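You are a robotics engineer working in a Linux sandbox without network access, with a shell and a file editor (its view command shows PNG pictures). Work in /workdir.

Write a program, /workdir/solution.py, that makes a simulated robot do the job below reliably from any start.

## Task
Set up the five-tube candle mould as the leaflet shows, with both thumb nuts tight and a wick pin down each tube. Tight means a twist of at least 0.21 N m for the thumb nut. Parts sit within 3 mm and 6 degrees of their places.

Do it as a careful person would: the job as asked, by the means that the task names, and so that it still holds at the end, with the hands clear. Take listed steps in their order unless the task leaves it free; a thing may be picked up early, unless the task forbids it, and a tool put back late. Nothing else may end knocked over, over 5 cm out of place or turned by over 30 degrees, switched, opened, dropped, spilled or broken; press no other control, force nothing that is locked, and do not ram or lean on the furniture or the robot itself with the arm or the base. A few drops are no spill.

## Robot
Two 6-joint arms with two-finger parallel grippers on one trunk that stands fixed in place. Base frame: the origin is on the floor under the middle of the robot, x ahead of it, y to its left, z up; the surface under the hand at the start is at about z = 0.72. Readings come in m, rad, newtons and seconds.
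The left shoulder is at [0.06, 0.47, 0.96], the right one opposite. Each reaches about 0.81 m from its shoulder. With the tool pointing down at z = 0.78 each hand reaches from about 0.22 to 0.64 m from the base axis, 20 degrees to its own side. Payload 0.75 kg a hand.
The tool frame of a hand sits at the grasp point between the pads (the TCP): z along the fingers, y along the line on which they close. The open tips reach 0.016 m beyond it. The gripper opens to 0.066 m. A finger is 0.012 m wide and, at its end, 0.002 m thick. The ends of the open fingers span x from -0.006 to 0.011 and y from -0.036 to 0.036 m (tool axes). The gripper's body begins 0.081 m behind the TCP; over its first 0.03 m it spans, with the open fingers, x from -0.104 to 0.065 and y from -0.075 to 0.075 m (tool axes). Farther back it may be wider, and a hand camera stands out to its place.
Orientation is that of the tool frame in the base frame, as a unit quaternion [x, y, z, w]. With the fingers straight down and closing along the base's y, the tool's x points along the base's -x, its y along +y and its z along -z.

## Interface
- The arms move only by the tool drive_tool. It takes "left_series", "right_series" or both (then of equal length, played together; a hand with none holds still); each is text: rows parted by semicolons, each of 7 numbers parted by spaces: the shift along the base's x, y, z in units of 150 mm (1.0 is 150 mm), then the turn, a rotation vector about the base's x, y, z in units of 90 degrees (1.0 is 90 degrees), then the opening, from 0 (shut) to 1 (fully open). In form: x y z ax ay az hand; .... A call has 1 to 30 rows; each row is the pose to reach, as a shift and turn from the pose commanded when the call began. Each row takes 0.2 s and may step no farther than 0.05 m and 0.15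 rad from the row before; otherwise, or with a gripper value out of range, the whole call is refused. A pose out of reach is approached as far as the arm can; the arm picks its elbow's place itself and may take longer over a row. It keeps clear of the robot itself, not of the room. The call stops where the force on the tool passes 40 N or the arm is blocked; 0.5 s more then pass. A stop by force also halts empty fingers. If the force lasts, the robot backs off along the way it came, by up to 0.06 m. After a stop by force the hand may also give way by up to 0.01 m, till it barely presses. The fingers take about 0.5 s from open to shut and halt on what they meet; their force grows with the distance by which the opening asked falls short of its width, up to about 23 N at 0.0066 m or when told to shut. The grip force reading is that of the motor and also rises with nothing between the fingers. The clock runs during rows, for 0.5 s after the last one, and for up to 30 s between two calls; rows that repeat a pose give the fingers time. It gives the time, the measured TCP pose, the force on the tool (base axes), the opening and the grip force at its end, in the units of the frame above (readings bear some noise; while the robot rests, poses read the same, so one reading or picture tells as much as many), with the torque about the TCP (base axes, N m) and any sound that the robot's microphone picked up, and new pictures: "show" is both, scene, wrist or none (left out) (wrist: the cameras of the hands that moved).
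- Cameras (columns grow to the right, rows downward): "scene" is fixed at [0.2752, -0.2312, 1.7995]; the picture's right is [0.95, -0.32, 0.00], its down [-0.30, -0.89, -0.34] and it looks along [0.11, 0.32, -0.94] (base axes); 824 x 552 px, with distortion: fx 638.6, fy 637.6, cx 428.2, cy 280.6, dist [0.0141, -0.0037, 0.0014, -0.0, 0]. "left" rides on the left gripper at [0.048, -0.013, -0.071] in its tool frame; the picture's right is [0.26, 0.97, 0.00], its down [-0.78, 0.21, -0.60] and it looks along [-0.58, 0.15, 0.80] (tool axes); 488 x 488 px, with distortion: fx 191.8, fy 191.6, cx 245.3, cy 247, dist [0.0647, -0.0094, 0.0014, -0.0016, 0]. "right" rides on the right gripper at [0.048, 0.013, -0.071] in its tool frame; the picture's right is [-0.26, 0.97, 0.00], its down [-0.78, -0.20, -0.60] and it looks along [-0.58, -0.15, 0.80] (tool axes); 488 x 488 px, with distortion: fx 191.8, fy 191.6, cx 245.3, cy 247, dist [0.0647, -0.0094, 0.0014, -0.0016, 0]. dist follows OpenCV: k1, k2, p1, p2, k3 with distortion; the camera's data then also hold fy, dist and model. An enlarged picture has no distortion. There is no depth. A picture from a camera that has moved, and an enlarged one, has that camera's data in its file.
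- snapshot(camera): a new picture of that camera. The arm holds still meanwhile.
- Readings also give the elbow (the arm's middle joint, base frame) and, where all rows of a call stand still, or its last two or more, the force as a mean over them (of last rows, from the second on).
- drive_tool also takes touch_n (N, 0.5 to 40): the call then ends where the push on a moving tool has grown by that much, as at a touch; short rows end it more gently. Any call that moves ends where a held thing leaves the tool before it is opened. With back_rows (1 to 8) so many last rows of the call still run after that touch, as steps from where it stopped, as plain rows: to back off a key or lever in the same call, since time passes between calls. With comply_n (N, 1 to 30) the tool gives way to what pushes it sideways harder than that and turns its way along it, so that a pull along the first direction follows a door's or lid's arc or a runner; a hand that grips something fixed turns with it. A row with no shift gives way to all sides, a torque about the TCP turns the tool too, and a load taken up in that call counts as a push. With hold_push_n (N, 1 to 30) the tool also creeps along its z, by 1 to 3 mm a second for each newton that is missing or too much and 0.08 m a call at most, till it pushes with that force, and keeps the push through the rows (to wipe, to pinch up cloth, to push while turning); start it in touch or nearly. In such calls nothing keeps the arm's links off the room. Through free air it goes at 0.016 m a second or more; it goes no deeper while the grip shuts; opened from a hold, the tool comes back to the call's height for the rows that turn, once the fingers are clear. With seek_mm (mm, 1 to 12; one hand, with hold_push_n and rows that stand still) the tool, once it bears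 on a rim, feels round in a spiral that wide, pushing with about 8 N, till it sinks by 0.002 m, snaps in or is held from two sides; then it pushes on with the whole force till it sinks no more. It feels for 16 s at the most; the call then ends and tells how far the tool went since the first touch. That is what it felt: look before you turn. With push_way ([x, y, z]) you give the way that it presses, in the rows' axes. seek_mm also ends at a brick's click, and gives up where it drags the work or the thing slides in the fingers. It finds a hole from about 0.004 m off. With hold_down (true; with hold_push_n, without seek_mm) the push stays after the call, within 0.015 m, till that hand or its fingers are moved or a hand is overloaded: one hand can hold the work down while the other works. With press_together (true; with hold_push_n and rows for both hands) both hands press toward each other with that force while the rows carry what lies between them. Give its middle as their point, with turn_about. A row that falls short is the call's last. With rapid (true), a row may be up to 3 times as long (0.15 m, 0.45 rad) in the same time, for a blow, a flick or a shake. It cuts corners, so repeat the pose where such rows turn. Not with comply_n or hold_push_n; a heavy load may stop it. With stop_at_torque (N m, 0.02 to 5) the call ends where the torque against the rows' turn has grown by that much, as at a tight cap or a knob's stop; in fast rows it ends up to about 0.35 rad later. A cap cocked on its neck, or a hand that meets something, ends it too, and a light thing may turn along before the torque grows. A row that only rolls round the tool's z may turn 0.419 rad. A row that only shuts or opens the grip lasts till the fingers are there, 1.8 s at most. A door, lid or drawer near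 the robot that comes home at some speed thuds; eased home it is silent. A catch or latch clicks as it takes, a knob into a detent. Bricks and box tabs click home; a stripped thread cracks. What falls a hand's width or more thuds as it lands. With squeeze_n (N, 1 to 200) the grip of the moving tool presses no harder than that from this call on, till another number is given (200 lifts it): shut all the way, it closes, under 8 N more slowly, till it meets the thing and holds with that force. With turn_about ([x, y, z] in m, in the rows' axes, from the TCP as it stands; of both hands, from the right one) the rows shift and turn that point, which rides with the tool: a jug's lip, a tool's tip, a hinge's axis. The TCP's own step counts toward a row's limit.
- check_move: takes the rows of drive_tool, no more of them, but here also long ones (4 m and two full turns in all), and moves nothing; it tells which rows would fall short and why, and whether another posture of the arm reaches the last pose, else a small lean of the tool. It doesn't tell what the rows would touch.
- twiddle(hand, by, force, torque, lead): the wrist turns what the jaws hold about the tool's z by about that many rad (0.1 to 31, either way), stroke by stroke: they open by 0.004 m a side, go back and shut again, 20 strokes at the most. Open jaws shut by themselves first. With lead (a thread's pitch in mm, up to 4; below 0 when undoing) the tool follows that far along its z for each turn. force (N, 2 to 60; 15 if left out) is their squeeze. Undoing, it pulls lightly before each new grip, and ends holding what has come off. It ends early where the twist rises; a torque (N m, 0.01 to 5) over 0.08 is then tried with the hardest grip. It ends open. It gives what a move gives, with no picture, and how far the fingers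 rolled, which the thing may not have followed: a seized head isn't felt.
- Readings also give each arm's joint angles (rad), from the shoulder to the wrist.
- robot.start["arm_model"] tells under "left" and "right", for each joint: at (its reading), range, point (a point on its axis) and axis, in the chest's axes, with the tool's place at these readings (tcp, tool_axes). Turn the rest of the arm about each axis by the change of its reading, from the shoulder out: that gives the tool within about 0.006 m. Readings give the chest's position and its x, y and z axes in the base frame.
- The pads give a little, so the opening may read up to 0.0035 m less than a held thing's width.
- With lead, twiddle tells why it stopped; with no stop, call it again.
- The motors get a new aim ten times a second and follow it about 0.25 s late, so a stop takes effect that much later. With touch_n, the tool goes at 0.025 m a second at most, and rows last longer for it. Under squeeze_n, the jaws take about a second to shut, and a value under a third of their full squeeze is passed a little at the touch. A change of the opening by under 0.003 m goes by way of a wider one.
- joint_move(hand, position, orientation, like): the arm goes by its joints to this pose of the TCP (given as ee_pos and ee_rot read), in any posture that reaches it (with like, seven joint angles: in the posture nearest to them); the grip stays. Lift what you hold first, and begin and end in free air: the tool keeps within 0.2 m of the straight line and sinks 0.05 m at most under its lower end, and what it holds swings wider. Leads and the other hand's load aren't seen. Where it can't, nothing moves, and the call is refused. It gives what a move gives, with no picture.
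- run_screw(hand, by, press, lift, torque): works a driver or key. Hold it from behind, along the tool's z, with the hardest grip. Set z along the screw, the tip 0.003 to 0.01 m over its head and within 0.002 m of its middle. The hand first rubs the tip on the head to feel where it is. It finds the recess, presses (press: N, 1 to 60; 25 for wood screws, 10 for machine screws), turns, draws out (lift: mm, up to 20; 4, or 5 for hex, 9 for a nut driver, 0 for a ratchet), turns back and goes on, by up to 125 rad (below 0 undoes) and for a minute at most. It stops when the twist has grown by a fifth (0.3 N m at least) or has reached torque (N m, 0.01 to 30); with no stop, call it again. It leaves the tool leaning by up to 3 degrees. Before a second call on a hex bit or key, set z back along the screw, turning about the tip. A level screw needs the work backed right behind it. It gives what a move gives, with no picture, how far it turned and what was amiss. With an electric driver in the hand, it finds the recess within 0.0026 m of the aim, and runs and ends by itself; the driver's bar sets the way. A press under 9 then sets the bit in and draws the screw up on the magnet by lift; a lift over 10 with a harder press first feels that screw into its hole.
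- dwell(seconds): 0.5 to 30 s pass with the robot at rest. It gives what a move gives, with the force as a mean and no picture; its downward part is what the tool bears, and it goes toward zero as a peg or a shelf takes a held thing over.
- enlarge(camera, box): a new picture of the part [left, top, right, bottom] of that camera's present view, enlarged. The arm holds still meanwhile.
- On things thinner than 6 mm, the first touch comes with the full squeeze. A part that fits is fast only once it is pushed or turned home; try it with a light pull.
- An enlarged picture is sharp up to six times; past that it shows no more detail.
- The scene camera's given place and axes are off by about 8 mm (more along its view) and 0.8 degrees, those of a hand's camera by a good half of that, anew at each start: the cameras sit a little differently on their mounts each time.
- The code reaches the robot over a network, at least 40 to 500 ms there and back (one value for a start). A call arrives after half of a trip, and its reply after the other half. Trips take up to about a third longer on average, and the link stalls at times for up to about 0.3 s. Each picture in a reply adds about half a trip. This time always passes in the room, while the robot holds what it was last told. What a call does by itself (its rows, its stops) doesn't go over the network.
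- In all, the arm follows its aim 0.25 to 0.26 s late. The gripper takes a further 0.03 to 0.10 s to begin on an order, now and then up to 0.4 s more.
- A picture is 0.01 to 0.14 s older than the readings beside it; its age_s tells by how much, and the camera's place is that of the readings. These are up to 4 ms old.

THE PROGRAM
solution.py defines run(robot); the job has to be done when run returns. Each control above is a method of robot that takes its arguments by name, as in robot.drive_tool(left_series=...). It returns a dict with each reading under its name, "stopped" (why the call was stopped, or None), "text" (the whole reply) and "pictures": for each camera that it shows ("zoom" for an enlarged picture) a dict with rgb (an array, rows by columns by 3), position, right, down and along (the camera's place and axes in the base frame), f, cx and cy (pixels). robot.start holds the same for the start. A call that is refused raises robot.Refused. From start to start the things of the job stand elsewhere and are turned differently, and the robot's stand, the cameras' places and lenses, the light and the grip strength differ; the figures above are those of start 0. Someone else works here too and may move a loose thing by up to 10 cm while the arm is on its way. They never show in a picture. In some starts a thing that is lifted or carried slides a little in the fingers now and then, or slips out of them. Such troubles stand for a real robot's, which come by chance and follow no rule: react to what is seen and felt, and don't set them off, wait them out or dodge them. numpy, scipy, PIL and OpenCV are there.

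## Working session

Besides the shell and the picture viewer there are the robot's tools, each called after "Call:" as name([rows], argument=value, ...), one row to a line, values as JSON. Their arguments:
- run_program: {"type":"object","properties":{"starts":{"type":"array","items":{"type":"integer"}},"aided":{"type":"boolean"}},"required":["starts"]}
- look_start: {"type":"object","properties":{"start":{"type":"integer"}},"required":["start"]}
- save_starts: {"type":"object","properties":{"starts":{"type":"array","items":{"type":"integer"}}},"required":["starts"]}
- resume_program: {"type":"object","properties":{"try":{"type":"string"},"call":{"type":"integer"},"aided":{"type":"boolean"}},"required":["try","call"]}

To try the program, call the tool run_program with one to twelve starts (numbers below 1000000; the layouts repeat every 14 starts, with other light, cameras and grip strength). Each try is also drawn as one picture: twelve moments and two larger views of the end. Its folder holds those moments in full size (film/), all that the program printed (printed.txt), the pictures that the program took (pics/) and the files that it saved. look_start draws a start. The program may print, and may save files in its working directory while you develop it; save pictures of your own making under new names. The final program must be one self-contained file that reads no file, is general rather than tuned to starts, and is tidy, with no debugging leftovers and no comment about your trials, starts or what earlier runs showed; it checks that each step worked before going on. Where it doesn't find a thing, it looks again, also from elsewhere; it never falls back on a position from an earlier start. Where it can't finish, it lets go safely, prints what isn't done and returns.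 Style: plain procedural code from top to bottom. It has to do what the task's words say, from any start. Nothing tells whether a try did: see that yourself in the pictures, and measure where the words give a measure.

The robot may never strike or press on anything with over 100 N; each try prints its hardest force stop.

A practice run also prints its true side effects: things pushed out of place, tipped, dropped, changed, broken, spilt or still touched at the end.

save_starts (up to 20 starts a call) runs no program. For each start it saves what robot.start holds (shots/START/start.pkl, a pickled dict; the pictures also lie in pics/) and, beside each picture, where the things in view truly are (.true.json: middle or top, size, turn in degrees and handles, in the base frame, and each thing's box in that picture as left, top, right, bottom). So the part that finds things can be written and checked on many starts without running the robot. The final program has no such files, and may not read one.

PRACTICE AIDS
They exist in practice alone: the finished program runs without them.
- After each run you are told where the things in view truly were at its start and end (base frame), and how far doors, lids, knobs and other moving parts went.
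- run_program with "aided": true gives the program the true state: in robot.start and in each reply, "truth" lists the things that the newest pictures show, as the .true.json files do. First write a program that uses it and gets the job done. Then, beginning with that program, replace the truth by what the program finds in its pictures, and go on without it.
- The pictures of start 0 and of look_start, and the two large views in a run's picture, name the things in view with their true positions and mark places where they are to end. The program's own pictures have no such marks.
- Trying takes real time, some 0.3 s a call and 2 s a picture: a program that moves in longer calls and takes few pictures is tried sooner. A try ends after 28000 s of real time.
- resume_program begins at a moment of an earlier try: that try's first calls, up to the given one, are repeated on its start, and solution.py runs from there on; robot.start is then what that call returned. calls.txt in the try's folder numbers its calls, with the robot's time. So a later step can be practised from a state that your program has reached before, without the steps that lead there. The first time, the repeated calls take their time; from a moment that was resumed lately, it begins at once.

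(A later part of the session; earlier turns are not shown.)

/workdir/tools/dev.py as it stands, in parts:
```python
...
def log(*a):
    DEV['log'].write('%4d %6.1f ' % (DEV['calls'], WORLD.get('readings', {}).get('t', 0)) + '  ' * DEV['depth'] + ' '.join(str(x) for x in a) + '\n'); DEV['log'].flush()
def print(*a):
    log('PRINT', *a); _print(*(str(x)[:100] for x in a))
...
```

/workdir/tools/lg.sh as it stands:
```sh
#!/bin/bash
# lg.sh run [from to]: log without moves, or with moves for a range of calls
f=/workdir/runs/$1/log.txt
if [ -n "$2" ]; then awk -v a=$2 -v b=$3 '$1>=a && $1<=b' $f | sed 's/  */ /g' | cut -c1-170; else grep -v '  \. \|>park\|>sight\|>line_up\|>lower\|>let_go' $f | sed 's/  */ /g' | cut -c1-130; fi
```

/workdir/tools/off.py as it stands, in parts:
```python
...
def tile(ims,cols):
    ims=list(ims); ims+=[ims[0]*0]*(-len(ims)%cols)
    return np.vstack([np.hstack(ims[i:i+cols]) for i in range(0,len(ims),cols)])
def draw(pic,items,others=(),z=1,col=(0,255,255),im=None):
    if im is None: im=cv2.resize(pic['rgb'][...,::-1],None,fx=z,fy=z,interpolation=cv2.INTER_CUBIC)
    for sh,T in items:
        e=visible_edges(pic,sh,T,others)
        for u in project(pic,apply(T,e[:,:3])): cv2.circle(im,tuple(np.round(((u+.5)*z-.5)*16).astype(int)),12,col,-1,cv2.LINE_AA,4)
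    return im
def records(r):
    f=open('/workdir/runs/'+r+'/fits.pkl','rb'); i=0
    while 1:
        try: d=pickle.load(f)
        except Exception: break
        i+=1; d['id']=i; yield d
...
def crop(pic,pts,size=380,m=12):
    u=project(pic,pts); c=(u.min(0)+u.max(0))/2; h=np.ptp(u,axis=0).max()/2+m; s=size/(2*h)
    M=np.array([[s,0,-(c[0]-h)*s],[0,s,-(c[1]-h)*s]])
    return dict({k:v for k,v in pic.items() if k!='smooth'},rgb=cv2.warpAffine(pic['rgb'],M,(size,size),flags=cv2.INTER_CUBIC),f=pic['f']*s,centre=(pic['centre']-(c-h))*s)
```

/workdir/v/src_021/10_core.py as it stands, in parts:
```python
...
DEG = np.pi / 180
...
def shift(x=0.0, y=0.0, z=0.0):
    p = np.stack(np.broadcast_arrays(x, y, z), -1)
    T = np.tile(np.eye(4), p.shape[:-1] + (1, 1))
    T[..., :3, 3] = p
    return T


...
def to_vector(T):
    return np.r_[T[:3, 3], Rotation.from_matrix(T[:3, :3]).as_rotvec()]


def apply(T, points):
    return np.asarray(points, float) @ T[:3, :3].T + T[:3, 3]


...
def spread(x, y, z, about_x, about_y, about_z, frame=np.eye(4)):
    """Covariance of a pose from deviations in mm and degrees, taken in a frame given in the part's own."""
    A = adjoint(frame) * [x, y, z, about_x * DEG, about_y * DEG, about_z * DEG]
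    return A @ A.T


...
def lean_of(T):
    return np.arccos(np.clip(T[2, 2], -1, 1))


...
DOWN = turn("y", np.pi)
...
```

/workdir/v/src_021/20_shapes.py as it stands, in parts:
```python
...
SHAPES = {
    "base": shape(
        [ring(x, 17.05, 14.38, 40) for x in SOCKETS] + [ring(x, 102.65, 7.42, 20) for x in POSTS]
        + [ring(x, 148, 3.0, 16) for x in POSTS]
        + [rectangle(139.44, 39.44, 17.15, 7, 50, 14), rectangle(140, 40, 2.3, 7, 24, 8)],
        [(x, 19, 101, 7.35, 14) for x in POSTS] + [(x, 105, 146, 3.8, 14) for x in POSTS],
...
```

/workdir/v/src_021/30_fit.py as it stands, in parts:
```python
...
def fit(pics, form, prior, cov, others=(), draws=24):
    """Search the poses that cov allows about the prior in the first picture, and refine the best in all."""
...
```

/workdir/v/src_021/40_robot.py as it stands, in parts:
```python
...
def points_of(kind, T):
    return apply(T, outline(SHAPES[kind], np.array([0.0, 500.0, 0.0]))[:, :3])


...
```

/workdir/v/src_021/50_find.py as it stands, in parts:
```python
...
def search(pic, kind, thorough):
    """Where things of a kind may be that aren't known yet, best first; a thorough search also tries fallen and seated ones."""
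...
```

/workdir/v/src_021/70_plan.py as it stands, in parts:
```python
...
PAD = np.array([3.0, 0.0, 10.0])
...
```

```bash
cd /workdir; cat tools/pins.py | head -30; tools/lg.sh 021_start54 1268 1332 | cut -c1-140
```

```text
import sys,glob,re
for d in sorted(glob.glob('/workdir/runs/%s*'%sys.argv[1])):
    L=open(d+'/log.txt').read().split('\n'); print('==',d[-7:])
    for i,l in enumerate(L):
        if '>take' in l and ' pin@' in l:
            out=[l.split()[0], l.split()[3][0], 'lean'+l.split('/')[-1]]
            seen=False
            for m in L[i+1:i+200]:
                if 'STEP' in m: break
                g=re.search(r' g ([\d.]+) f (\d+)',m)
                if g and float(g[1])<24 and len([o for o in out if o.startswith('g')])<3: out.append('g%s/%s'%(g[1],g[2]))
                if '>sight_held' in m: seen=True
                elif seen and 'fit f' in m:
                    out.append(re.sub(r'\s+',' ',m.split('fit ')[1].replace('score ','').replace(' d ',' ')).replace('[ ','[') if not any(o.startswith('f') for o in out) else 's'+m.split('score ')[1][:4]); seen=False
                if '<lower' in m: out.append('L'+m.split()[-1])
                if 'PRINT' in m and 'set up' not in m: out.append('!')
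            print(' '.join(out)[:170])
1268 1964.7 . dr r [456.7 92.8 981.6] e [ 0.1 0.1 -0.8] [-0. -0.1 0.1] F [-0. 1. 3.] Mz 0.06 g 11.6 f 33 
1268 1964.7 >lower_pin right 40 [456.1 92.6 872.6]/49
1268 1964.7 >lower right [456.1 92.6 924.6]/49 [[90.62 -0.5 85.61]] (-40 50)
1269 1966.1 . dr r [458. 91.7 977.8] e [ 1.4 -1. 0.2] [-0.2 0. -0.2] F [0. 1. 4.] Mz -0.02 g 11.6 f 32 
1270 1967.5 . dr r [457.5 92.2 973.2] e [ 0.2 0. -0.6] [ 0. 0. -0.1] F [1. 1. 2.] Mz -0.01 g 11.6 f 33 
1271 1969.3 . dr r [456.9 92.1 961.5] e [-0.6 -0.1 0.3] [0.1 0.2 0.1] F [-1. -2. 2.] Mz 0.03 g 11.6 f 33 
1272 1971.1 . dr r [457.6 92.5 949.6] e [0.7 0.4 0.1] [-0.1 -0. -0.2] F [1. 2. 3.] Mz 0.0 g 11.6 f 32 
1273 1972.9 . dr r [457.6 92.7 939.3] e [-0.1 0.2 1.7] [ 0.2 -0. 0.1] F [1. 1. 5.] Mz 0.0 g 11.6 f 33 
1274 1974.3 . dr r [457.2 92.5 935.7] e [-0.4 -0.2 0.4] [-0. -0. 0.2] F [2. 3. 3.] Mz 0.0 g 11.6 f 33 
1275 1976.1 . dr r [457.7 92.3 922.4] e [ 0.5 -0.2 -1.2] [-0.1 0. -0.2] F [-0. 1. 4.] Mz -0.01 g 11.6 f 33 
1276 1977.9 . dr r [457.6 92.4 910.9] e [-0.1 0.1 0.4] [-0. 0. 0.1] F [-1. 0. 3.] Mz -0.03 g 11.6 f 33 
1276 1977.9 <lower -13.80
1276 1977.9 >sight_mould right [461.2 95.2 854.1]/0
1277 1977.9 fit f240 score 0.48 n 429 d [-0.6 0.8 0.3 0. 0. 0.1]
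1277 1977.9 >lower right [455.4 92.1 872.8]/49 ([ 3. 0. 10.])
1278 1979.8 . dr r [457.1 91.9 907.1] e [ 1.2 -0.3 0.2] [-0.1 -0.4 -0.1] F [-3. -5. 2.] Mz 0.1 g 11.6 f 33 
1279 1981.2 . dr r [457.2 91.4 903.1] e [ 1.3 -0.7 -0.1] [ 0.3 -0.1 -0.1] F [2. 4. 2.] Mz 0.01 g 11.6 f 33 
1280 1982.6 . dr r [457.6 91.1 900.5] e [ 1.7 -0.9 1.4] [ 0.1 0.1 -0.1] F [2. 2. 2.] Mz 0.02 g 11.6 f 32 
1281 1984.0 . dr r [457.7 90.8 897.3] e [ 1.6 -1. 0.8] [-0.3 -0.3 0. ] F [ 0. -1. 4.] Mz -0.04 g 11.6 f 33 
1282 1985.4 . dr r [458. 90.6 893. ] e [ 1.8 -1.1 -0.3] [-0.1 -0. -0.2] F [ 0. -4. 3.] Mz 0.01 g 11.6 f 32 
1283 1986.8 . dr r [458.3 90.4 889.9] e [ 1.9 -1.3 0.8] [ 0.2 -0.1 -0.2] F [4. 3. 4.] Mz -0.02 g 11.6 f 33 
1284 1988.2 . dr r [458.1 89.8 885.6] e [ 1.6 -1.7 -0.3] [ 0. 0.1 -0.1] F [-1. -5. 4.] Mz 0.02 g 11.5 f 33 
1285 1989.6 . dr r [458.1 90.2 881.9] e [ 1.6 -1.1 0.3] [-0.3 -0.2 0. ] F [3. 1. 4.] Mz 0.0 g 11.7 f 32 
1286 1991.0 . dr r [458.3 90.3 881. ] e [ 1.7 -1.2 3.1] [-0.2 -0.3 -0.1] F [ 0. -5. 6.] Mz 0.02 g 11.7 f 32 
1287 1991.8 . dr r [458.5 90.5 880.8] e [0.2 0.3 2.4] [ 0.3 0.1 -0.1] F [-0. -6. 7.] Mz 0.01 g 11.7 f 33 
1288 1994.8 . dr r [459.1 90.8 880.3] e [ 0.6 0.3 -0.5] [ 0.4 0.2 -0.2] F [ -4. -10. 7.] Mz 0.01 g 11.7 f 33 
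1289 1997.8 . dr r [459.1 90.6 880. ] e [ 0. -0.3 -0.3] [ 0. 0.2 -0.1] F [ -5. -11. 7.] Mz -0.05 g 11.7 f 33 
1290 2000.8 . dr r [459. 90.6 879.8] e [-0.1 0. -0.2] [-0. -0.1 -0.1] F [-1. -6. 7.] Mz 0.04 g 11.7 f 33 
1291 2003.8 . dr r [458.8 90.9 879.3] e [-0.1 0.3 -0.5] [-0.1 -0.3 0.2] F [ -3. -10. 6.] Mz -0.01 g 11.7 f 34 
1292 2006.8 . dr r [458.2 90.7 879. ] e [-0.6 -0.2 -0.3] [-0.3 -0.1 0.2] F [-3. -7. 6.] Mz -0.1 g 11.6 f 33 
1292 2006.8 <lower 5.93
1293 2008.6 . dr r [453.5 91.3 895.4] e [-1.9 -0.8 -9.5] [-0.1 1. -0.3] F [ 7. 6. -5.] Mz -0.02 g 11.6 f 33 
1294 2010.0 . dr r [452.9 92. 899.9] e [-2.5 -0.2 -5. ] [-0.8 0.5 0.2] F [ 4. 1. -5.] Mz 0.14 g 11.6 f 33 
1294 2010.0 >sight_mould right [460.4 94.8 854.3]/0
1295 2010.0 fit f241 score 0.49 n 461 d [-0.3 -0.2 0.3 -0.1 0.1 -0.1]
1295 2010.0 >lower right [454.6 91.7 873.1]/49 ([ 3. 0. 10.])
1296 2011.8 . dr r [452.5 92.3 899. ] e [-1.8 0.4 3.2] [ 0.1 0. -0. ] F [3. 1. 2.] Mz -0.13 g 11.6 f 33 
1297 2012.6 . dr r [452.6 92.6 898.4] e [0.1 0.3 2.2] [-0.1 -0.1 0.1] F [-2. -8. 4.] Mz -0.1 g 11.6 f 33 
1298 2015.6 . dr r [453. 92.4 895.1] e [ 0.4 -0.1 -3.3] [ 0.3 0.2 -0.3] F [ -5. -13. 1.] Mz -0.04 g 11.6 f 33 
1299 2017.0 . dr r [453. 93.2 895.2] e [-1.2 1.3 4.1] [ 0. -0.1 0.2] F [ 0. -2. 3.] Mz -0.1 g 11.6 f 33 
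1300 2020.0 . dr r [453.2 93. 892.4] e [ 0.2 -0.1 -2.8] [-0. -0.1 0.1] F [ -4. -11. 0.] Mz -0.15 g 11.6 f 33 
1301 2021.3 . dr r [453.1 93.5 892.1] e [-1.1 1.5 3.8] [ 0.3 -0.2 0. ] F [-0. -2. 4.] Mz -0.08 g 11.6 f 33 
1302 2022.1 . dr r [453.1 93.5 891.6] e [-0. -0.1 1.7] [-0. -0.1 -0. ] F [ 0. -2. 4.] Mz -0.11 g 11.6 f 33 
1303 2025.3 . dr r [453.2 93. 886.7] e [ 0.2 -0.5 -5. ] [0. 0.3 0. ] F [-2. -9. 2.] Mz -0.09 g 11.6 f 33 
1304 2026.7 . dr r [453. 93.2 885.6] e [-1.2 1.1 2.9] [0.3 0.2 0.1] F [ 1. -3. 3.] Mz -0.02 g 11.6 f 33 
1305 2027.5 . dr r [453.2 93.5 884.5] e [0.3 0.3 1.9] [-0. -0.1 0. ] F [1. 0. 3.] Mz 0.0 g 11.6 f 34 
1306 2030.5 . dr r [453.2 93.4 880.5] e [-0. -0.1 -3.9] [-0.3 -0.2 0.2] F [-0. -3. 2.] Mz 0.09 g 11.6 f 33 
1307 2031.8 . dr r [453.2 93.5 880.3] e [-0.9 1.3 3.8] [0.4 0.2 0.1] F [-0. -5. 3.] Mz -0.08 g 11.6 f 33 
1308 2032.6 . dr r [453.6 93.6 879.9] e [0.4 0.2 1.8] [-0. -0.2 0.1] F [2. 1. 6.] Mz -0.09 g 11.6 f 33 
1309 2035.6 . dr r [453.6 93.7 879.1] e [ 0. 0.1 -0.8] [-0.1 -0.2 -0.3] F [-3. -8. 4.] Mz 0.11 g 11.6 f 33 
1310 2038.6 . dr r [453.6 93.7 878.6] e [-0. 0. -0.5] [0.1 0. 0.1] F [-0. -5. 4.] Mz 0.1 g 11.6 f 33 
1311 2041.8 . dr r [453.5 93.5 878.4] e [-0.2 -0.2 -0.2] [ 0. 0.3 -0.3] F [ 0. -3. 4.] Mz -0.14 g 11.6 f 33 
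1312 2044.8 . dr r [453.6 93.7 877.9] e [ 0.1 0.2 -0.5] [-0.2 -0.3 0.4] F [2. 2. 4.] Mz -0.15 g 11.6 f 33 
1313 2045.6 . dr r [453.8 93.9 877.9] e [0.2 0.2 2.4] [-0. -0.2 0.1] F [1. 0. 6.] Mz -0.07 g 11.6 f 34 
1314 2048.6 . dr r [453.7 93.7 877.4] e [-0.1 -0.2 -0.5] [-0. -0.2 -0.2] F [ 1. -1. 5.] Mz -0.12 g 11.6 f 33 
1314 2048.6 <lower 4.50
1315 2050.4 . dr r [452.4 92.4 896.8] e [-3.1 0.2 -8.3] [-0.3 1. -0.1] F [-2. -1. -6.] Mz -0.02 g 11.6 f 33 
1315 2050.4 >sight_mould right [460.5 94.8 854.5]/0
1316 2050.4 fit f242 score 0.51 n 458 d [-0. 0.6 -0.2 -0.1 0.2 0.3]
1316 2050.4 >lower right [455.3 93.1 872.7]/49 ([ 3. 0. 10.])
1317 2052.3 . dr r [454.4 93.4 896.2] e [-0.3 0.4 3.6] [ 0.2 -0.1 -0.1] F [-1. -4. 5.] Mz -0.04 g 11.6 f 33 
1318 2053.1 . dr r [454.5 93.5 896. ] e [0.1 0.1 2.2] [ 0. -0.1 0. ] F [-1. -0. 4.] Mz -0.04 g 11.6 f 33 
1319 2056.1 . dr r [454.2 93.2 892.1] e [-0.3 -0.3 -3.9] [0.3 0.4 0.1] F [-4. -9. 2.] Mz 0.03 g 11.6 f 34 
1320 2057.4 . dr r [454.8 93.5 890.4] e [-0.2 0.4 2.3] [-0.1 0.1 0.1] F [0. 2. 3.] Mz -0.08 g 11.6 f 33 
1321 2058.2 . dr r [454.3 93.5 888.8] e [-0.6 -0. 2. ] [ 0.1 -0.5 -0.1] F [-0. 1. 4.] Mz -0.04 g 11.6 f 33 
1322 2061.3 . dr r [454.5 93.3 883.6] e [ 0.3 -0.2 -5.2] [-0.2 0.5 0.1] F [-6. -9. 2.] Mz 0.0 g 11.6 f 33 
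1323 2062.7 . dr r [454.9 93.9 881.9] e [-0.2 0.8 2.3] [-0.2 -0.2 0.2] F [-3. -2. 4.] Mz -0.06 g 11.6 f 33 
1324 2063.5 . dr r [455.3 94.1 880.7] e [0.4 0.2 2.4] [ 0.1 -0.2 -0. ] F [-2. -2. 5.] Mz -0.11 g 11.6 f 33 
1325 2066.5 . dr r [455.1 93. 875.5] e [-0.2 -1.1 -5.2] [-0.1 0.4 -0.2] F [ -5. -10. 2.] Mz 0.07 g 11.6 f 34 
1326 2067.9 . dr r [455.5 93.2 875. ] e [0.4 0.2 3.6] [ 0. -0.2 -0.1] F [-2. -4. 3.] Mz -0.06 g 11.6 f 33 
1327 2068.7 . dr r [455.4 93.9 873.7] e [-0. 0.7 1.2] [ 0.1 -0. 0.1] F [-3. -5. 3.] Mz -0.02 g 11.6 f 33 
1327 2068.7 <lower 1.07
1327 2068.7 <lower_pin 1.07
1327 2068.7 >let_go right
1328 2069.5 . dr r [455.2 94.1 873.6] e [-0.3 0.2 -2.1] [-0.1 0.1 0.2] F [ 2. 4. -5.] Mz -0.1 g 11.6 f 33 
1329 2070.7 . dr r [456.6 94.7 876.9] e [1.2 0.9 1.1] [ 0.4 -0.5 0.2] F [ 6. 10. -3.] Mz -0.01 g 19.7 f 0 
1330 2072.5 . dr r [455.4 92.9 904.7] e [ 0. -1. -4.] [-0.2 0.2 -0.2] F [ 1. 1. -6.] Mz 0.01 g 19.7 f 0 
1330 2072.5 >check_seat right pin@[463. 95. 749.] 40
1331 2072.5 fit f243 score 0.63 n 71 d [-0.2 0.5 -1.3 -0.2 -0.4 0. ]
1331 2072.5 STEP pin
1331 2072.5 >take right pin@[ 598. -242. 724.] [ 590.9 -241.5 850.5]/38
1331 2072.5 >park left
1332 2074.2 . dr r [455. 92.7 913.3] e [-0.4 -0.2 0.6] [-0. -0. -0.1] F [ 1. 1. -5.] Mz 0.04 g 19.7 f 0 
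```

```bash
cd /workdir && ls runs | tr '\n' ' ' | cut -c1-1500; echo; python3 tools/pins.py 018 | awk '{o=""; for(i=1;i<=NF;i++) if($i ~ /^(L|lean|!|==)/ || i==1 || $i ~ /start/) o=o" "$i; printf "%s;", o; if($1=="==") printf ""} END{print ""}' | sed 's/==/\n==/g'; python3 tools/pins.py 021 | awk '{o=""; for(i=1;i<=NF;i++) if($i ~ /^(L[0-9]|L-[0-3]\.|lean|!|==)/ || i==1 || $i ~ /start/) o=o" "$i; printf "%s;", o} END{print ""}' | sed 's/==/\n==/g'
```

```text
002_start0 003_start0 004_start3 004_start6 004_start9 005_start14 005_start15 005_start16 005_start18 005_start19 005_start21 005_start22 005_start24 005_start25 005_start26 005_start27 006_start1 006_start2 006_start24 006_start9 007_start2 007_start24 008_start24 009_start1 009_start13 009_start24 009_start9 010_start13 010_start24 011_start24 011_start4 011_start7 011_start9 012_start9 013_start24 013_start4 013_start7 013_start9 014_start7 015_start7 016_start7 017_start28 017_start29 017_start30 017_start31 017_start32 017_start34 017_start35 017_start36 017_start37 017_start38 017_start40 017_start41 018_start28 018_start29 018_start30 018_start31 018_start32 018_start33 018_start34 018_start35 018_start36 018_start37 018_start38 018_start39 019_start42 019_start43 019_start44 019_start45 019_start46 019_start47 019_start48 019_start49 020_start43 020_start44 020_start46 020_start48 020_start49 020_start51 021_start52 021_start53 021_start54 021_start55 021_start56 021_start57 021_start58 021_start59 021_start60 021_start61 021_start62 021_start63 022_start52 022_start55 022_start56 

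 
== start28; 
== start29; 1019 lean29 L0.55; 1073 lean23 L1.70; 1113 lean11 L0.64; 1160 lean5 L-2.37; 1204 lean5 L0.28; 
== start30; 977 lean44 L0.06; 1027 lean12 ! L88.65 ! !; 1098 lean46 L1.09; 1147 lean6 L-1.68; 1191 lean44 L0.60; 1237 lean9 L-0.93; 1283 lean43 L1.41; 1334 lean1 L-1.25; 1381 lean47 L1.87; 1445 lean3 !; 1458 lean3 !; 1471 lean6 !; 1484 lean3 !; 1497 lean3 !; 1510 lean3 !; 1523 lean6 !; 1537 lean3 !; 1550 lean4 !; 1563 lean6 !; 1576 lean3 ! !; 
== start31; 996 lean29 !; 1020 lean27 L3.39; 1068 lean31 L-1.18; 1112 lean19 L-0.86; 1154 lean13 L-0.23; 1196 lean2 L-1.92; 
== start32; 980 lean44 L2.74; 1029 lean40 L-0.36; 1085 lean35 L1.89; 1134 lean29 L2.08; 1182 lean23 L0.37; 
== start33; 747 lean48 L0.84; 1061 lean2 L0.34; 1101 lean16 L1.34; 1144 lean13 L-0.31; 1186 lean16 L0.82; 1230 lean19 L-2.40; 
== start34; 1014 lean29 L-2.43; 1064 lean27 L0.49; 1113 lean47 L0.47; 1162 lean40 L0.84; 1205 lean28 L-1.71; 1253 lean29 L1.56; 
== start35; 959 lean5 L-1.04; 1005 lean8 L-1.57; 1047 lean5 L-1.33; 1097 lean5 L0.93; 1139 lean17 L-1.19; 
== start36; 1026 lean37 L1.14; 1070 lean31 L-1.32; 1114 lean25 L-1.64; 1157 lean22 L1.51; 1198 lean19 L1.99; 
== start37; 971 lean19 L1.22; 1012 lean10 L10.18 !; 1068 lean4 L-1.72; 1114 lean10 L-0.05; 1158 lean2 L-0.97; 1199 lean7 L0.88; 
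== start38; 900 lean45 L9.42 !; 958 lean0 !; 999 lean49 L67.78 ! ! L7.69; 1097 lean46 !; 1173 lean45 L65.84 ! ! ! ! ! ! L6.30; 1310 lean47 ! !; 
== start39; 923 lean32 L-2.45; 975 lean22 L-2.39; 1022 lean19 L-1.97; 1067 lean7 L-1.87; 1112 lean2 L-1.47;
 
== start52; 1161 lean48 L-1.06 L-1.06; 1213 lean37 L-0.62 L-0.62; 1267 lean28 L-0.45 L-0.45; 1316 lean19 L-0.79 L-0.79; 1367 lean10 L-1.24 L-1.24; 
== start53; 
== start54; 1135 lean28 L-0.71 L-0.71; 1189 lean31 L-0.62 L-0.62; 1244 lean49 L5.93 L4.50 L1.07 L1.07; 1331 lean38 L-0.13 L-0.13; 1379 lean29 L-0.22 L-0.22; 1429 lean22 L1.45 L1.45; 
== start55; 1061 lean25 L0.03 L0.03; 1117 lean20 L-1.03 L-1.03; 1167 lean25 L-1.95 L-1.95; 1218 lean23 L0.28 L0.28; 1273 lean43 L0.90 L0.90; 1331 lean34 L-1.46 L-1.46; 1384 lean25 L-0.67 L-0.67; 
== start56; 1313 lean44 L1.89 L4.66 L0.72 L0.72; 1396 lean35 L-2.21 L-2.21; 1447 lean47 L-0.97 L-0.97; 1500 lean32 ! L4.02 L2.74 L2.74; 1596 lean44 L-0.11 L-0.11; 1650 lean33 L0.02 L0.02; 1702 lean46 L4.06 L23.25 L-0.82 L-0.82; 1793 lean37 L-0.47 L-0.47; 
== start57; 991 lean31 L0.07 L0.07; 1038 lean21 L-0.75 L-0.75; 1085 lean13 L-0.44 L-0.44; 1133 lean1 L-2.00 L-2.00; 1185 lean4 L-1.35 L-1.35; 
== start58; 937 lean44 L4.12 L0.97 L0.97; 1010 lean11 L-0.86 L-0.86; 1060 lean45 L-2.79 L5.69 L5.11 L1.64 L1.64; 1167 lean3 L0.10 L0.10; 1220 lean44 L0.89 L0.89 !; 1290 lean15 L-0.22 L-0.22; 1342 lean44 L4.84 L0.17 L0.17; 1423 lean11 L-0.80 L-0.80; 1474 lean45 L6.18 L0.95 L0.95; 
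== start59; 946 lean30 L-0.08 L-0.08; 995 lean21 L-0.09 L-0.09; 1042 lean15 L-1.16 L-1.16; 1093 lean6 L-2.74 L-2.74; 1145 lean1 L-2.24 L-2.24; 
== start60; 1061 lean45 L-0.85 L-0.85; 1120 lean36 L1.62 L1.62; 1170 lean30 L0.66 L0.66; 1221 lean27 L-0.93 L-0.93; 1269 lean25 L0.62 L0.62; 
== start61; 951 lean48 L0.12; 1230 lean1 L-1.26 L-1.26; 1277 lean7 L-1.33 L-1.33; 1324 lean16 L0.41 L0.41; 1372 lean14 L-1.09 L-1.09; 1419 lean22 L-1.68 L-1.68; 
== start62; 965 lean32 !; 992 lean30 L1.60 L1.60; 1041 lean26 L-1.31 L-1.31; 1090 lean49 L3.87 L3.87 !; 1165 lean5 !; 1190 lean3 L0.64 L0.64; 1242 lean37 L0.57 L0.57; 1300 lean31 L5.81 L4.59 L2.37 L2.37; 1381 lean22 ! ! L-0.93; 1475 lean24 L-0.78 L-0.78; 
== start63; 972 lean3 L1.40 L1.40; 1019 lean1 L1.42 L1.42; 1065 lean3 L-0.13 L-0.13; 1113 lean2 L0.47 L0.47; 1159 lean3 L0.66 L0.66;
```

```bash
cd /workdir && sed -n '1279,1281p' runs/021_start54/calls.txt | cut -c1-400; cat tools/off.py; ls runs/021_start54 | grep -v '^f[0-9]\|^o[0-9]\|^state' 
```

```text
1279 1981.2 s drive_tool
1280 1982.6 s drive_tool
1281 1984.0 s drive_tool
import os
os.environ['OMP_NUM_THREADS']=os.environ['OPENBLAS_NUM_THREADS']='1'
import glob,pickle,time,sys,json
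exec(compile(''.join(open(f).read() for f in sorted(glob.glob('/workdir/src/*.py'))),'solution.py','exec'))
np.set_printoptions(precision=2,suppress=True,linewidth=200)
def tile(ims,cols):
    ims=list(ims); ims+=[ims[0]*0]*(-len(ims)%cols)
    return np.vstack([np.hstack(ims[i:i+cols]) for i in range(0,len(ims),cols)])
def draw(pic,items,others=(),z=1,col=(0,255,255),im=None):
    if im is None: im=cv2.resize(pic['rgb'][...,::-1],None,fx=z,fy=z,interpolation=cv2.INTER_CUBIC)
    for sh,T in items:
        e=visible_edges(pic,sh,T,others)
        for u in project(pic,apply(T,e[:,:3])): cv2.circle(im,tuple(np.round(((u+.5)*z-.5)*16).astype(int)),12,col,-1,cv2.LINE_AA,4)
    return im
def records(r):
    f=open('/workdir/runs/'+r+'/fits.pkl','rb'); i=0
    while 1:
        try: d=pickle.load(f)
        except Exception: break
        i+=1; d['id']=i; yield d
def load_fit(r,n):
    for d in records(r):
        if d['id']==n: return d
def crop(pic,pts,size=380,m=12):
    u=project(pic,pts); c=(u.min(0)+u.max(0))/2; h=np.ptp(u,axis=0).max()/2+m; s=size/(2*h)
    M=np.array([[s,0,-(c[0]-h)*s],[0,s,-(c[1]-h)*s]])
    return dict({k:v for k,v in pic.items() if k!='smooth'},rgb=cv2.warpAffine(pic['rgb'],M,(size,size),flags=cv2.INTER_CUBIC),f=pic['f']*s,centre=(pic['centre']-(c-h))*s)
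calls.txt
film
film.png
fits.pkl
log.txt
pics
printed.txt
solution.py
```

```bash
cd /workdir && cat > tools/t_swivel.py <<'E'
exec(open('tools/off.py').read())
import re
cv2.setNumThreads(1)
ims=[]
for run in sys.argv[1:]:
    L=open('runs/%s/log.txt'%run).read().split('\n'); want={}; last=None; inpin=False
    for l in L:
        m=re.search(r'fit f(\d+)',l)
        if '>lower_pin' in l: inpin=True; first=last
        if '<lower_pin' in l or 'PRINT' in l: inpin=False
        if m:
            last=int(m[1])
            if inpin: want[last]=first
    R={d['id']:d for d in records(run) if d['id'] in want or d['id'] in want.values()}
    print(run)
    for n,p in want.items():
        d,e=R[n],R[p]; ih=inv(e['pic']['tool'])@e['result']['pose']; pic=d['pic']; M=d['result']['pose']
        pic['screens']=pic['screens']+[(M,d['form']['solids'],0.6)]
        T=pic['tool']@ih; doubt=spread(1.5,.4,1.5,1,3,1,inv(ih)@shift(*PAD))
        f=fit([pic],SHAPES['pin'],T,doubt)
        x=to_vector(inv(shift(*PAD))@inv(pic['tool'])@f['pose']@inv(ih)@shift(*PAD))*[1,1,1,57.3,57.3,57.3]
        P=inv(M)@f['pose']; hole=P[:3,3]+P[:3,2]*(128-P[2,3])/P[2,2]; hole[0]-=40*round(hole[0]/40)
        print(' ',n,'tilt %2.0f h %2.0f sc %.2f n %d'%(lean_of(pic['tool']@DOWN)/DEG,P[2,3]-28.6,f['score'],f['count']),x.round(1),'lean %.1f->%.1f'%(lean_of(T)/DEG,lean_of(f['pose'])/DEG),'hole',hole[:2].round(1))
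E
timeout 550 python3 tools/t_swivel.py 021_start54 021_start56 021_start58 021_start62
```

```text
021_start54
  224 tilt 27 h 34 sc 0.73 n 46 [ 0.  -0.1  0.   0.1 -0.4 -0.1] lean 0.5->1.0 hole [-0.6 -0.1]
  232 tilt 31 h 38 sc 0.66 n 43 [ 0.   0.  -0.2 -0.1 -1.1  0.1] lean 0.4->0.7 hole [-0.9 -1.2]
  240 tilt 49 h 38 sc 0.71 n 48 [ 0.   0.  -0.  -0.1  0.4  0.1] lean 0.7->1.1 hole [-1.1 -1. ]
  241 tilt 48 h 28 sc 0.57 n 43 [-0.8  0.  -0.4 -0.3 -1.1  0.4] lean 1.0->0.3 hole [-1.8  2.4]
  242 tilt 48 h 25 sc 0.66 n 41 [-1.5  0.  -0.3 -0.1  1.9  0.1] lean 1.0->2.9 hole [-2.3  3.6]
  250 tilt 38 h 36 sc 0.71 n 47 [ 0.1  0.  -0.5  0.  -0.6 -0. ] lean 0.2->0.6 hole [-1.5  0. ]
  258 tilt 28 h 41 sc 0.75 n 48 [-0.1  0.   0.2 -0.3 -0.9  0.2] lean 0.4->1.0 hole [-1.  -1.3]
  266 tilt 22 h 40 sc 0.74 n 47 [-0.2 -0.1  0.5  0.1 -0.8 -0. ] lean 0.1->0.9 hole [-0.3 -0.5]
021_start56
  279 tilt 43 h 54 sc 0.69 n 48 [ 0.1  0.1 -0.   0.4  0.4 -0.3] lean 0.2->0.8 hole [ 0.4 -0.7]
  280 tilt 43 h 32 sc 0.55 n 37 [-1.8  0.2 -1.1 -0.7 -0.9  0.7] lean 0.4->1.3 hole [-1.2 -0.8]
  288 tilt 35 h 37 sc 0.69 n 55 [-1.4  0.1 -0.5 -0.4 -0.3  0.3] lean 0.3->0.4 hole [ 0.1 -0.6]
  296 tilt 46 h 35 sc 0.69 n 55 [-0.   0.   0.1  0.2 -0.5 -0.2] lean 0.2->0.7 hole [ 0.6 -0.7]
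  307 tilt 31 h 37 sc 0.45 n 58 [ 0.9 -0.1  0.9  0.2 -0.  -0.1] lean 0.2->0.1 hole [0.7 0.5]
  308 tilt 30 h 23 sc 0.54 n 54 [ 2.5 -0.2  1.7  0.6  0.3 -0.4] lean 1.0->1.2 hole [1.2 4.4]
  316 tilt 44 h 35 sc 0.65 n 50 [ 0.   0.  -0.1  0.2 -0.  -0.2] lean 0.6->0.8 hole [ 0.1 -0.1]
  324 tilt 32 h 42 sc 0.67 n 51 [-0.2 -0.   0.2  0.1 -1.  -0.1] lean 0.2->0.9 hole [-0.6 -0.8]
  332 tilt 45 h 41 sc 0.66 n 58 [ 0.1  0.  -0.2  0.2 -0.3 -0.2] lean 0.5->0.8 hole [ 0.9 -0.8]
  333 tilt 44 h 29 sc 0.65 n 47 [-1.8 -0.1 -1.4 -0.1 -1.6  0.1] lean 1.1->1.1 hole [-0.1 -1.2]
  334 tilt 45 h 34 sc 0.67 n 48 [-1.7 -0.  -1.6 -0.2 -0.5  0.2] lean 0.3->1.0 hole [ 0.7 -2.1]
  353 tilt 37 h 39 sc 0.70 n 42 [ 0.1 -0.1 -0.2  0.1 -0.1 -0. ] lean 0.4->0.5 hole [ 0.3 -0.9]
021_start58
  184 tilt 43 h 35 sc 0.73 n 41 [ 0.   0.1 -0.  -0.   0.2  0. ] lean 1.1->1.2 hole [-1.   0.6]
  185 tilt 43 h 33 sc 0.70 n 35 [-1.8  0.1 -1.2 -0.4 -0.5  0.4] lean 0.6->1.0 hole [-1.5  0.3]
  193 tilt 11 h 36 sc 0.64 n 40 [-0.3  0.   0.1 -0.1  0.8  0. ] lean 0.2->0.6 hole [ 0.3 -0.9]
  201 tilt 43 h 48 sc 0.71 n 52 [ 0.1 -0.  -0.  -0.   0.   0. ] lean 1.1->1.1 hole [ 0.2 -0.1]
  202 tilt 42 h 24 sc 0.62 n 37 [-0.7  0.3  0.2 -0.8 -2.8  0.7] lean 1.6->1.6 hole [-2.6  1. ]
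  203 tilt 43 h 28 sc 0.67 n 36 [-1.6  0.2 -0.6 -0.5 -1.6  0.4] lean 0.6->1.1 hole [-2.7  1.4]
  211 tilt  3 h 41 sc 0.62 n 41 [-0.   0.   0.4 -0.1  0.   0. ] lean 0.4->0.5 hole [0.6 0.5]
  219 tilt 43 h 38 sc 0.71 n 49 [ 0.1  0.  -0.1 -0.2 -0.8  0.2] lean 0.6->1.1 hole [ 0.3 -0.1]
  238 tilt 16 h 41 sc 0.62 n 40 [-0.1  0.  -0.1  0.3 -0.1 -0.1] lean 0.3->0.6 hole [ 0.3 -0.7]
  246 tilt 44 h 45 sc 0.71 n 58 [-0.1 -0.   0.  -0.1  0.   0.1] lean 1.0->0.9 hole [ 0.3 -0.5]
  247 tilt 43 h 29 sc 0.64 n 46 [-1.8 -0.1 -0.9 -0.3 -0.6  0.3] lean 0.7->0.8 hole [-1.6  0.4]
  255 tilt 10 h 42 sc 0.69 n 39 [ 0.1  0.1 -0.2 -0.  -0.1  0. ] lean 0.4->0.4 hole [-0.2 -0.2]
  263 tilt 44 h 35 sc 0.69 n 47 [ 0.   0.  -0.1 -0.1  0.2  0.1] lean 1.1->1.1 hole [-1.   0.3]
  264 tilt 43 h 25 sc 0.69 n 37 [-1.2  0.  -1.   0.   0.  -0. ] lean 0.6->0.7 hole [-2.1  1.3]
021_start62
  203 tilt 29 h 35 sc 0.65 n 43 [ 0.1 -0.  -0.2 -0.1 -1.2  0. ] lean 0.4->0.8 hole [-0.  -1.4]
  211 tilt 26 h 42 sc 0.70 n 36 [-0.1  0.   0.2 -0.2  0.1  0.1] lean 0.3->0.3 hole [ 0.1 -0.6]
  219 tilt 49 h 33 sc 0.67 n 45 [-0.1 -0.   0.1  0.2  0.6 -0.3] lean 0.8->0.8 hole [-0.5 -1.3]
  276 tilt  6 h 37 sc 0.65 n 36 [ 0.   0.   0.3 -0.  -0.3  0. ] lean 0.8->1.0 hole [-0.2 -0.9]
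  284 tilt 37 h 38 sc 0.65 n 40 [-0.2  0.   0.2  0.1 -0.4 -0.1] lean 0.7->0.5 hole [ 0.1 -0.8]
  292 tilt 31 h 37 sc 0.34 n 51 [ 0.2 -0.   0.   0.2  0.6 -0.1] lean 0.6->0.7 hole [-0.9 -0.5]
  293 tilt 31 h 20 sc 0.42 n 48 [ 3.5  0.2  2.1  0.1  1.  -0.1] lean 0.6->1.6 hole [-3.1  2.4]
  294 tilt 30 h 20 sc 0.50 n 46 [ 2.9  0.3  2.5 -0.1  1.4  0.1] lean 1.0->2.4 hole [-4.2  3.2]
  302 tilt 22 h 40 sc 0.65 n 46 [-0.1 -0.   0.3  0.2 -0.6 -0.1] lean 0.2->0.5 hole [-0.3 -0.8]
  306 tilt 20 h 42 sc 0.69 n 46 [-0.1 -0.1  0.2  0.  -0.8 -0. ] lean 0.5->1.0 hole [ 0.6 -1.7]
  315 tilt 26 h 34 sc 0.66 n 42 [-0.  -0.   0.   0.1 -0.6 -0.1] lean 0.2->0.9 hole [ 0.4 -0.7]
```

```bash
cd /workdir
cat > tools/t_slide.py <<'E'
exec(open('tools/off.py').read())
cv2.setNumThreads(1)
ims=[]
for run,ns in (('021_start56',(299,300,302,303,306)),('021_start62',(288,289,291)),('021_start54',(236,239))):
    R={d['id']:d for d in records(run) if d['id'] in ns}
    for n,d in R.items():
        pic=d['pic']; o=[]
        F=[fit([pic],d['form'],d['prior']@shift(z=-s),d['cov']) for s in (0,4,8)]
        print(run,n,'was %.2f'%d['result']['score'],'sd %.1f'%np.sqrt(d['cov'][2,2]),*['| %.2f n%d z%.1f'%(f['score'],f['count'],apply(inv(f['pose'])@pic['tool'],PAD)[2]) for f in F])
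        b=max(F,key=lambda f:f['score']); c=crop(pic,points_of('pin',d['prior']),400,25)
        im=draw(c,[(d['form'],d['result']['pose'])],col=(0,0,255)); ims.append(draw(c,[(d['form'],b['pose'])],im=im,col=(0,255,0)))
cv2.imwrite('v/m.jpg',tile(ims,5))
E
python3 tools/t_slide.py; tools/lg.sh 021_start56 | awk '$1>=1500 && $1<=1545'
```

```text
021_start56 299 was 0.67 sd 1.0 | 0.34 n160 z141.6 | 0.29 n160 z143.1 | 0.16 n159 z149.5
021_start56 300 was 0.62 sd 1.5 | 0.62 n118 z115.2 | 0.65 n135 z124.7 | 0.76 n135 z125.5
021_start56 302 was 0.56 sd 0.7 | 0.56 n1108 z273.7 | 0.56 n1113 z274.1 | 0.53 n1116 z274.9
021_start56 303 was 0.64 sd 1.5 | 0.64 n123 z117.6 | 0.63 n123 z119.7 | 0.77 n134 z125.5
021_start56 306 was 0.64 sd 1.5 | 0.64 n125 z119.2 | 0.77 n134 z124.8 | 0.77 n134 z125.5
021_start62 288 was 0.66 sd 1.5 | 0.66 n120 z116.6 | 0.75 n131 z123.8 | 0.76 n130 z125.1
021_start62 289 was 0.57 sd 1.5 | 0.57 n114 z116.5 | 0.62 n132 z123.7 | 0.76 n131 z124.5
021_start62 291 was 0.63 sd 1.5 | 0.63 n119 z117.2 | 0.62 n122 z119.5 | 0.79 n131 z124.5
021_start54 236 was 0.72 sd 1.5 | 0.72 n85 z115.8 | 0.49 n91 z122.4 | 0.43 n91 z126.5
021_start54 239 was 0.76 sd 1.5 | 0.76 n88 z115.7 | 0.74 n86 z116.2 | 0.48 n93 z123.7
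1500 2422.4 fit f297 score 0.57 n 56 d [-0.1 0.4 -0.3 0. 0. -0. ]
1500 2422.4 STEP pin
1500 2422.4 >take left pin@[523. 52. 749.] [515.4 54.5 876.2]/32
1504 2433.7 fit f298 score 0.62 n 56 d [-1.6 1.9 -0. 1.2 0.7 0. ]
1506 2435.3 fit f299 score 0.67 n 56 d [ 0.4 0.2 0. 0.1 -0.2 -0. ]
1518 2451.8 fit f300 score 0.62 n 118 d [-4.6 3.7 0.9 1.6 2.1 -0. ]
1518 2451.8 >set_in left 40
1521 2455.2 fit f301 score 0.63 n 122 d [-0.4 0.3 -1.1 0.1 0.1 -0. ]
1523 2456.8 fit f302 score 0.56 n 1093 d [ 0.7 -1.2 -0.8 -0.1 -0.1 -0.3]
1525 2458.8 fit f303 score 0.64 n 123 d [ 0.7 -0.4 -1.3 -0.3 -0.5 0. ]
1530 2465.7 PRINT Setback: the left hand does not get to its place
1530 2465.7 >survey
1542 2471.7 >find_mould {}
1542 2471.7 STOCK gone new missing []
1542 2471.7 SET ba0.67/231 tr0.74/257 se0.56/35 se0.53/32 se0.46/25 se0.52/32 nu0.78/107 nu0.78/109 tu0.00/6 tu0.00/5 tu0.00/6 pi0
1542 2471.7 >set_in left 40
1544 2479.0 fit f304 score 0.66 n 127 d [ 3.3 -4.5 -1.8 -2.4 -1.8 0. ]
```

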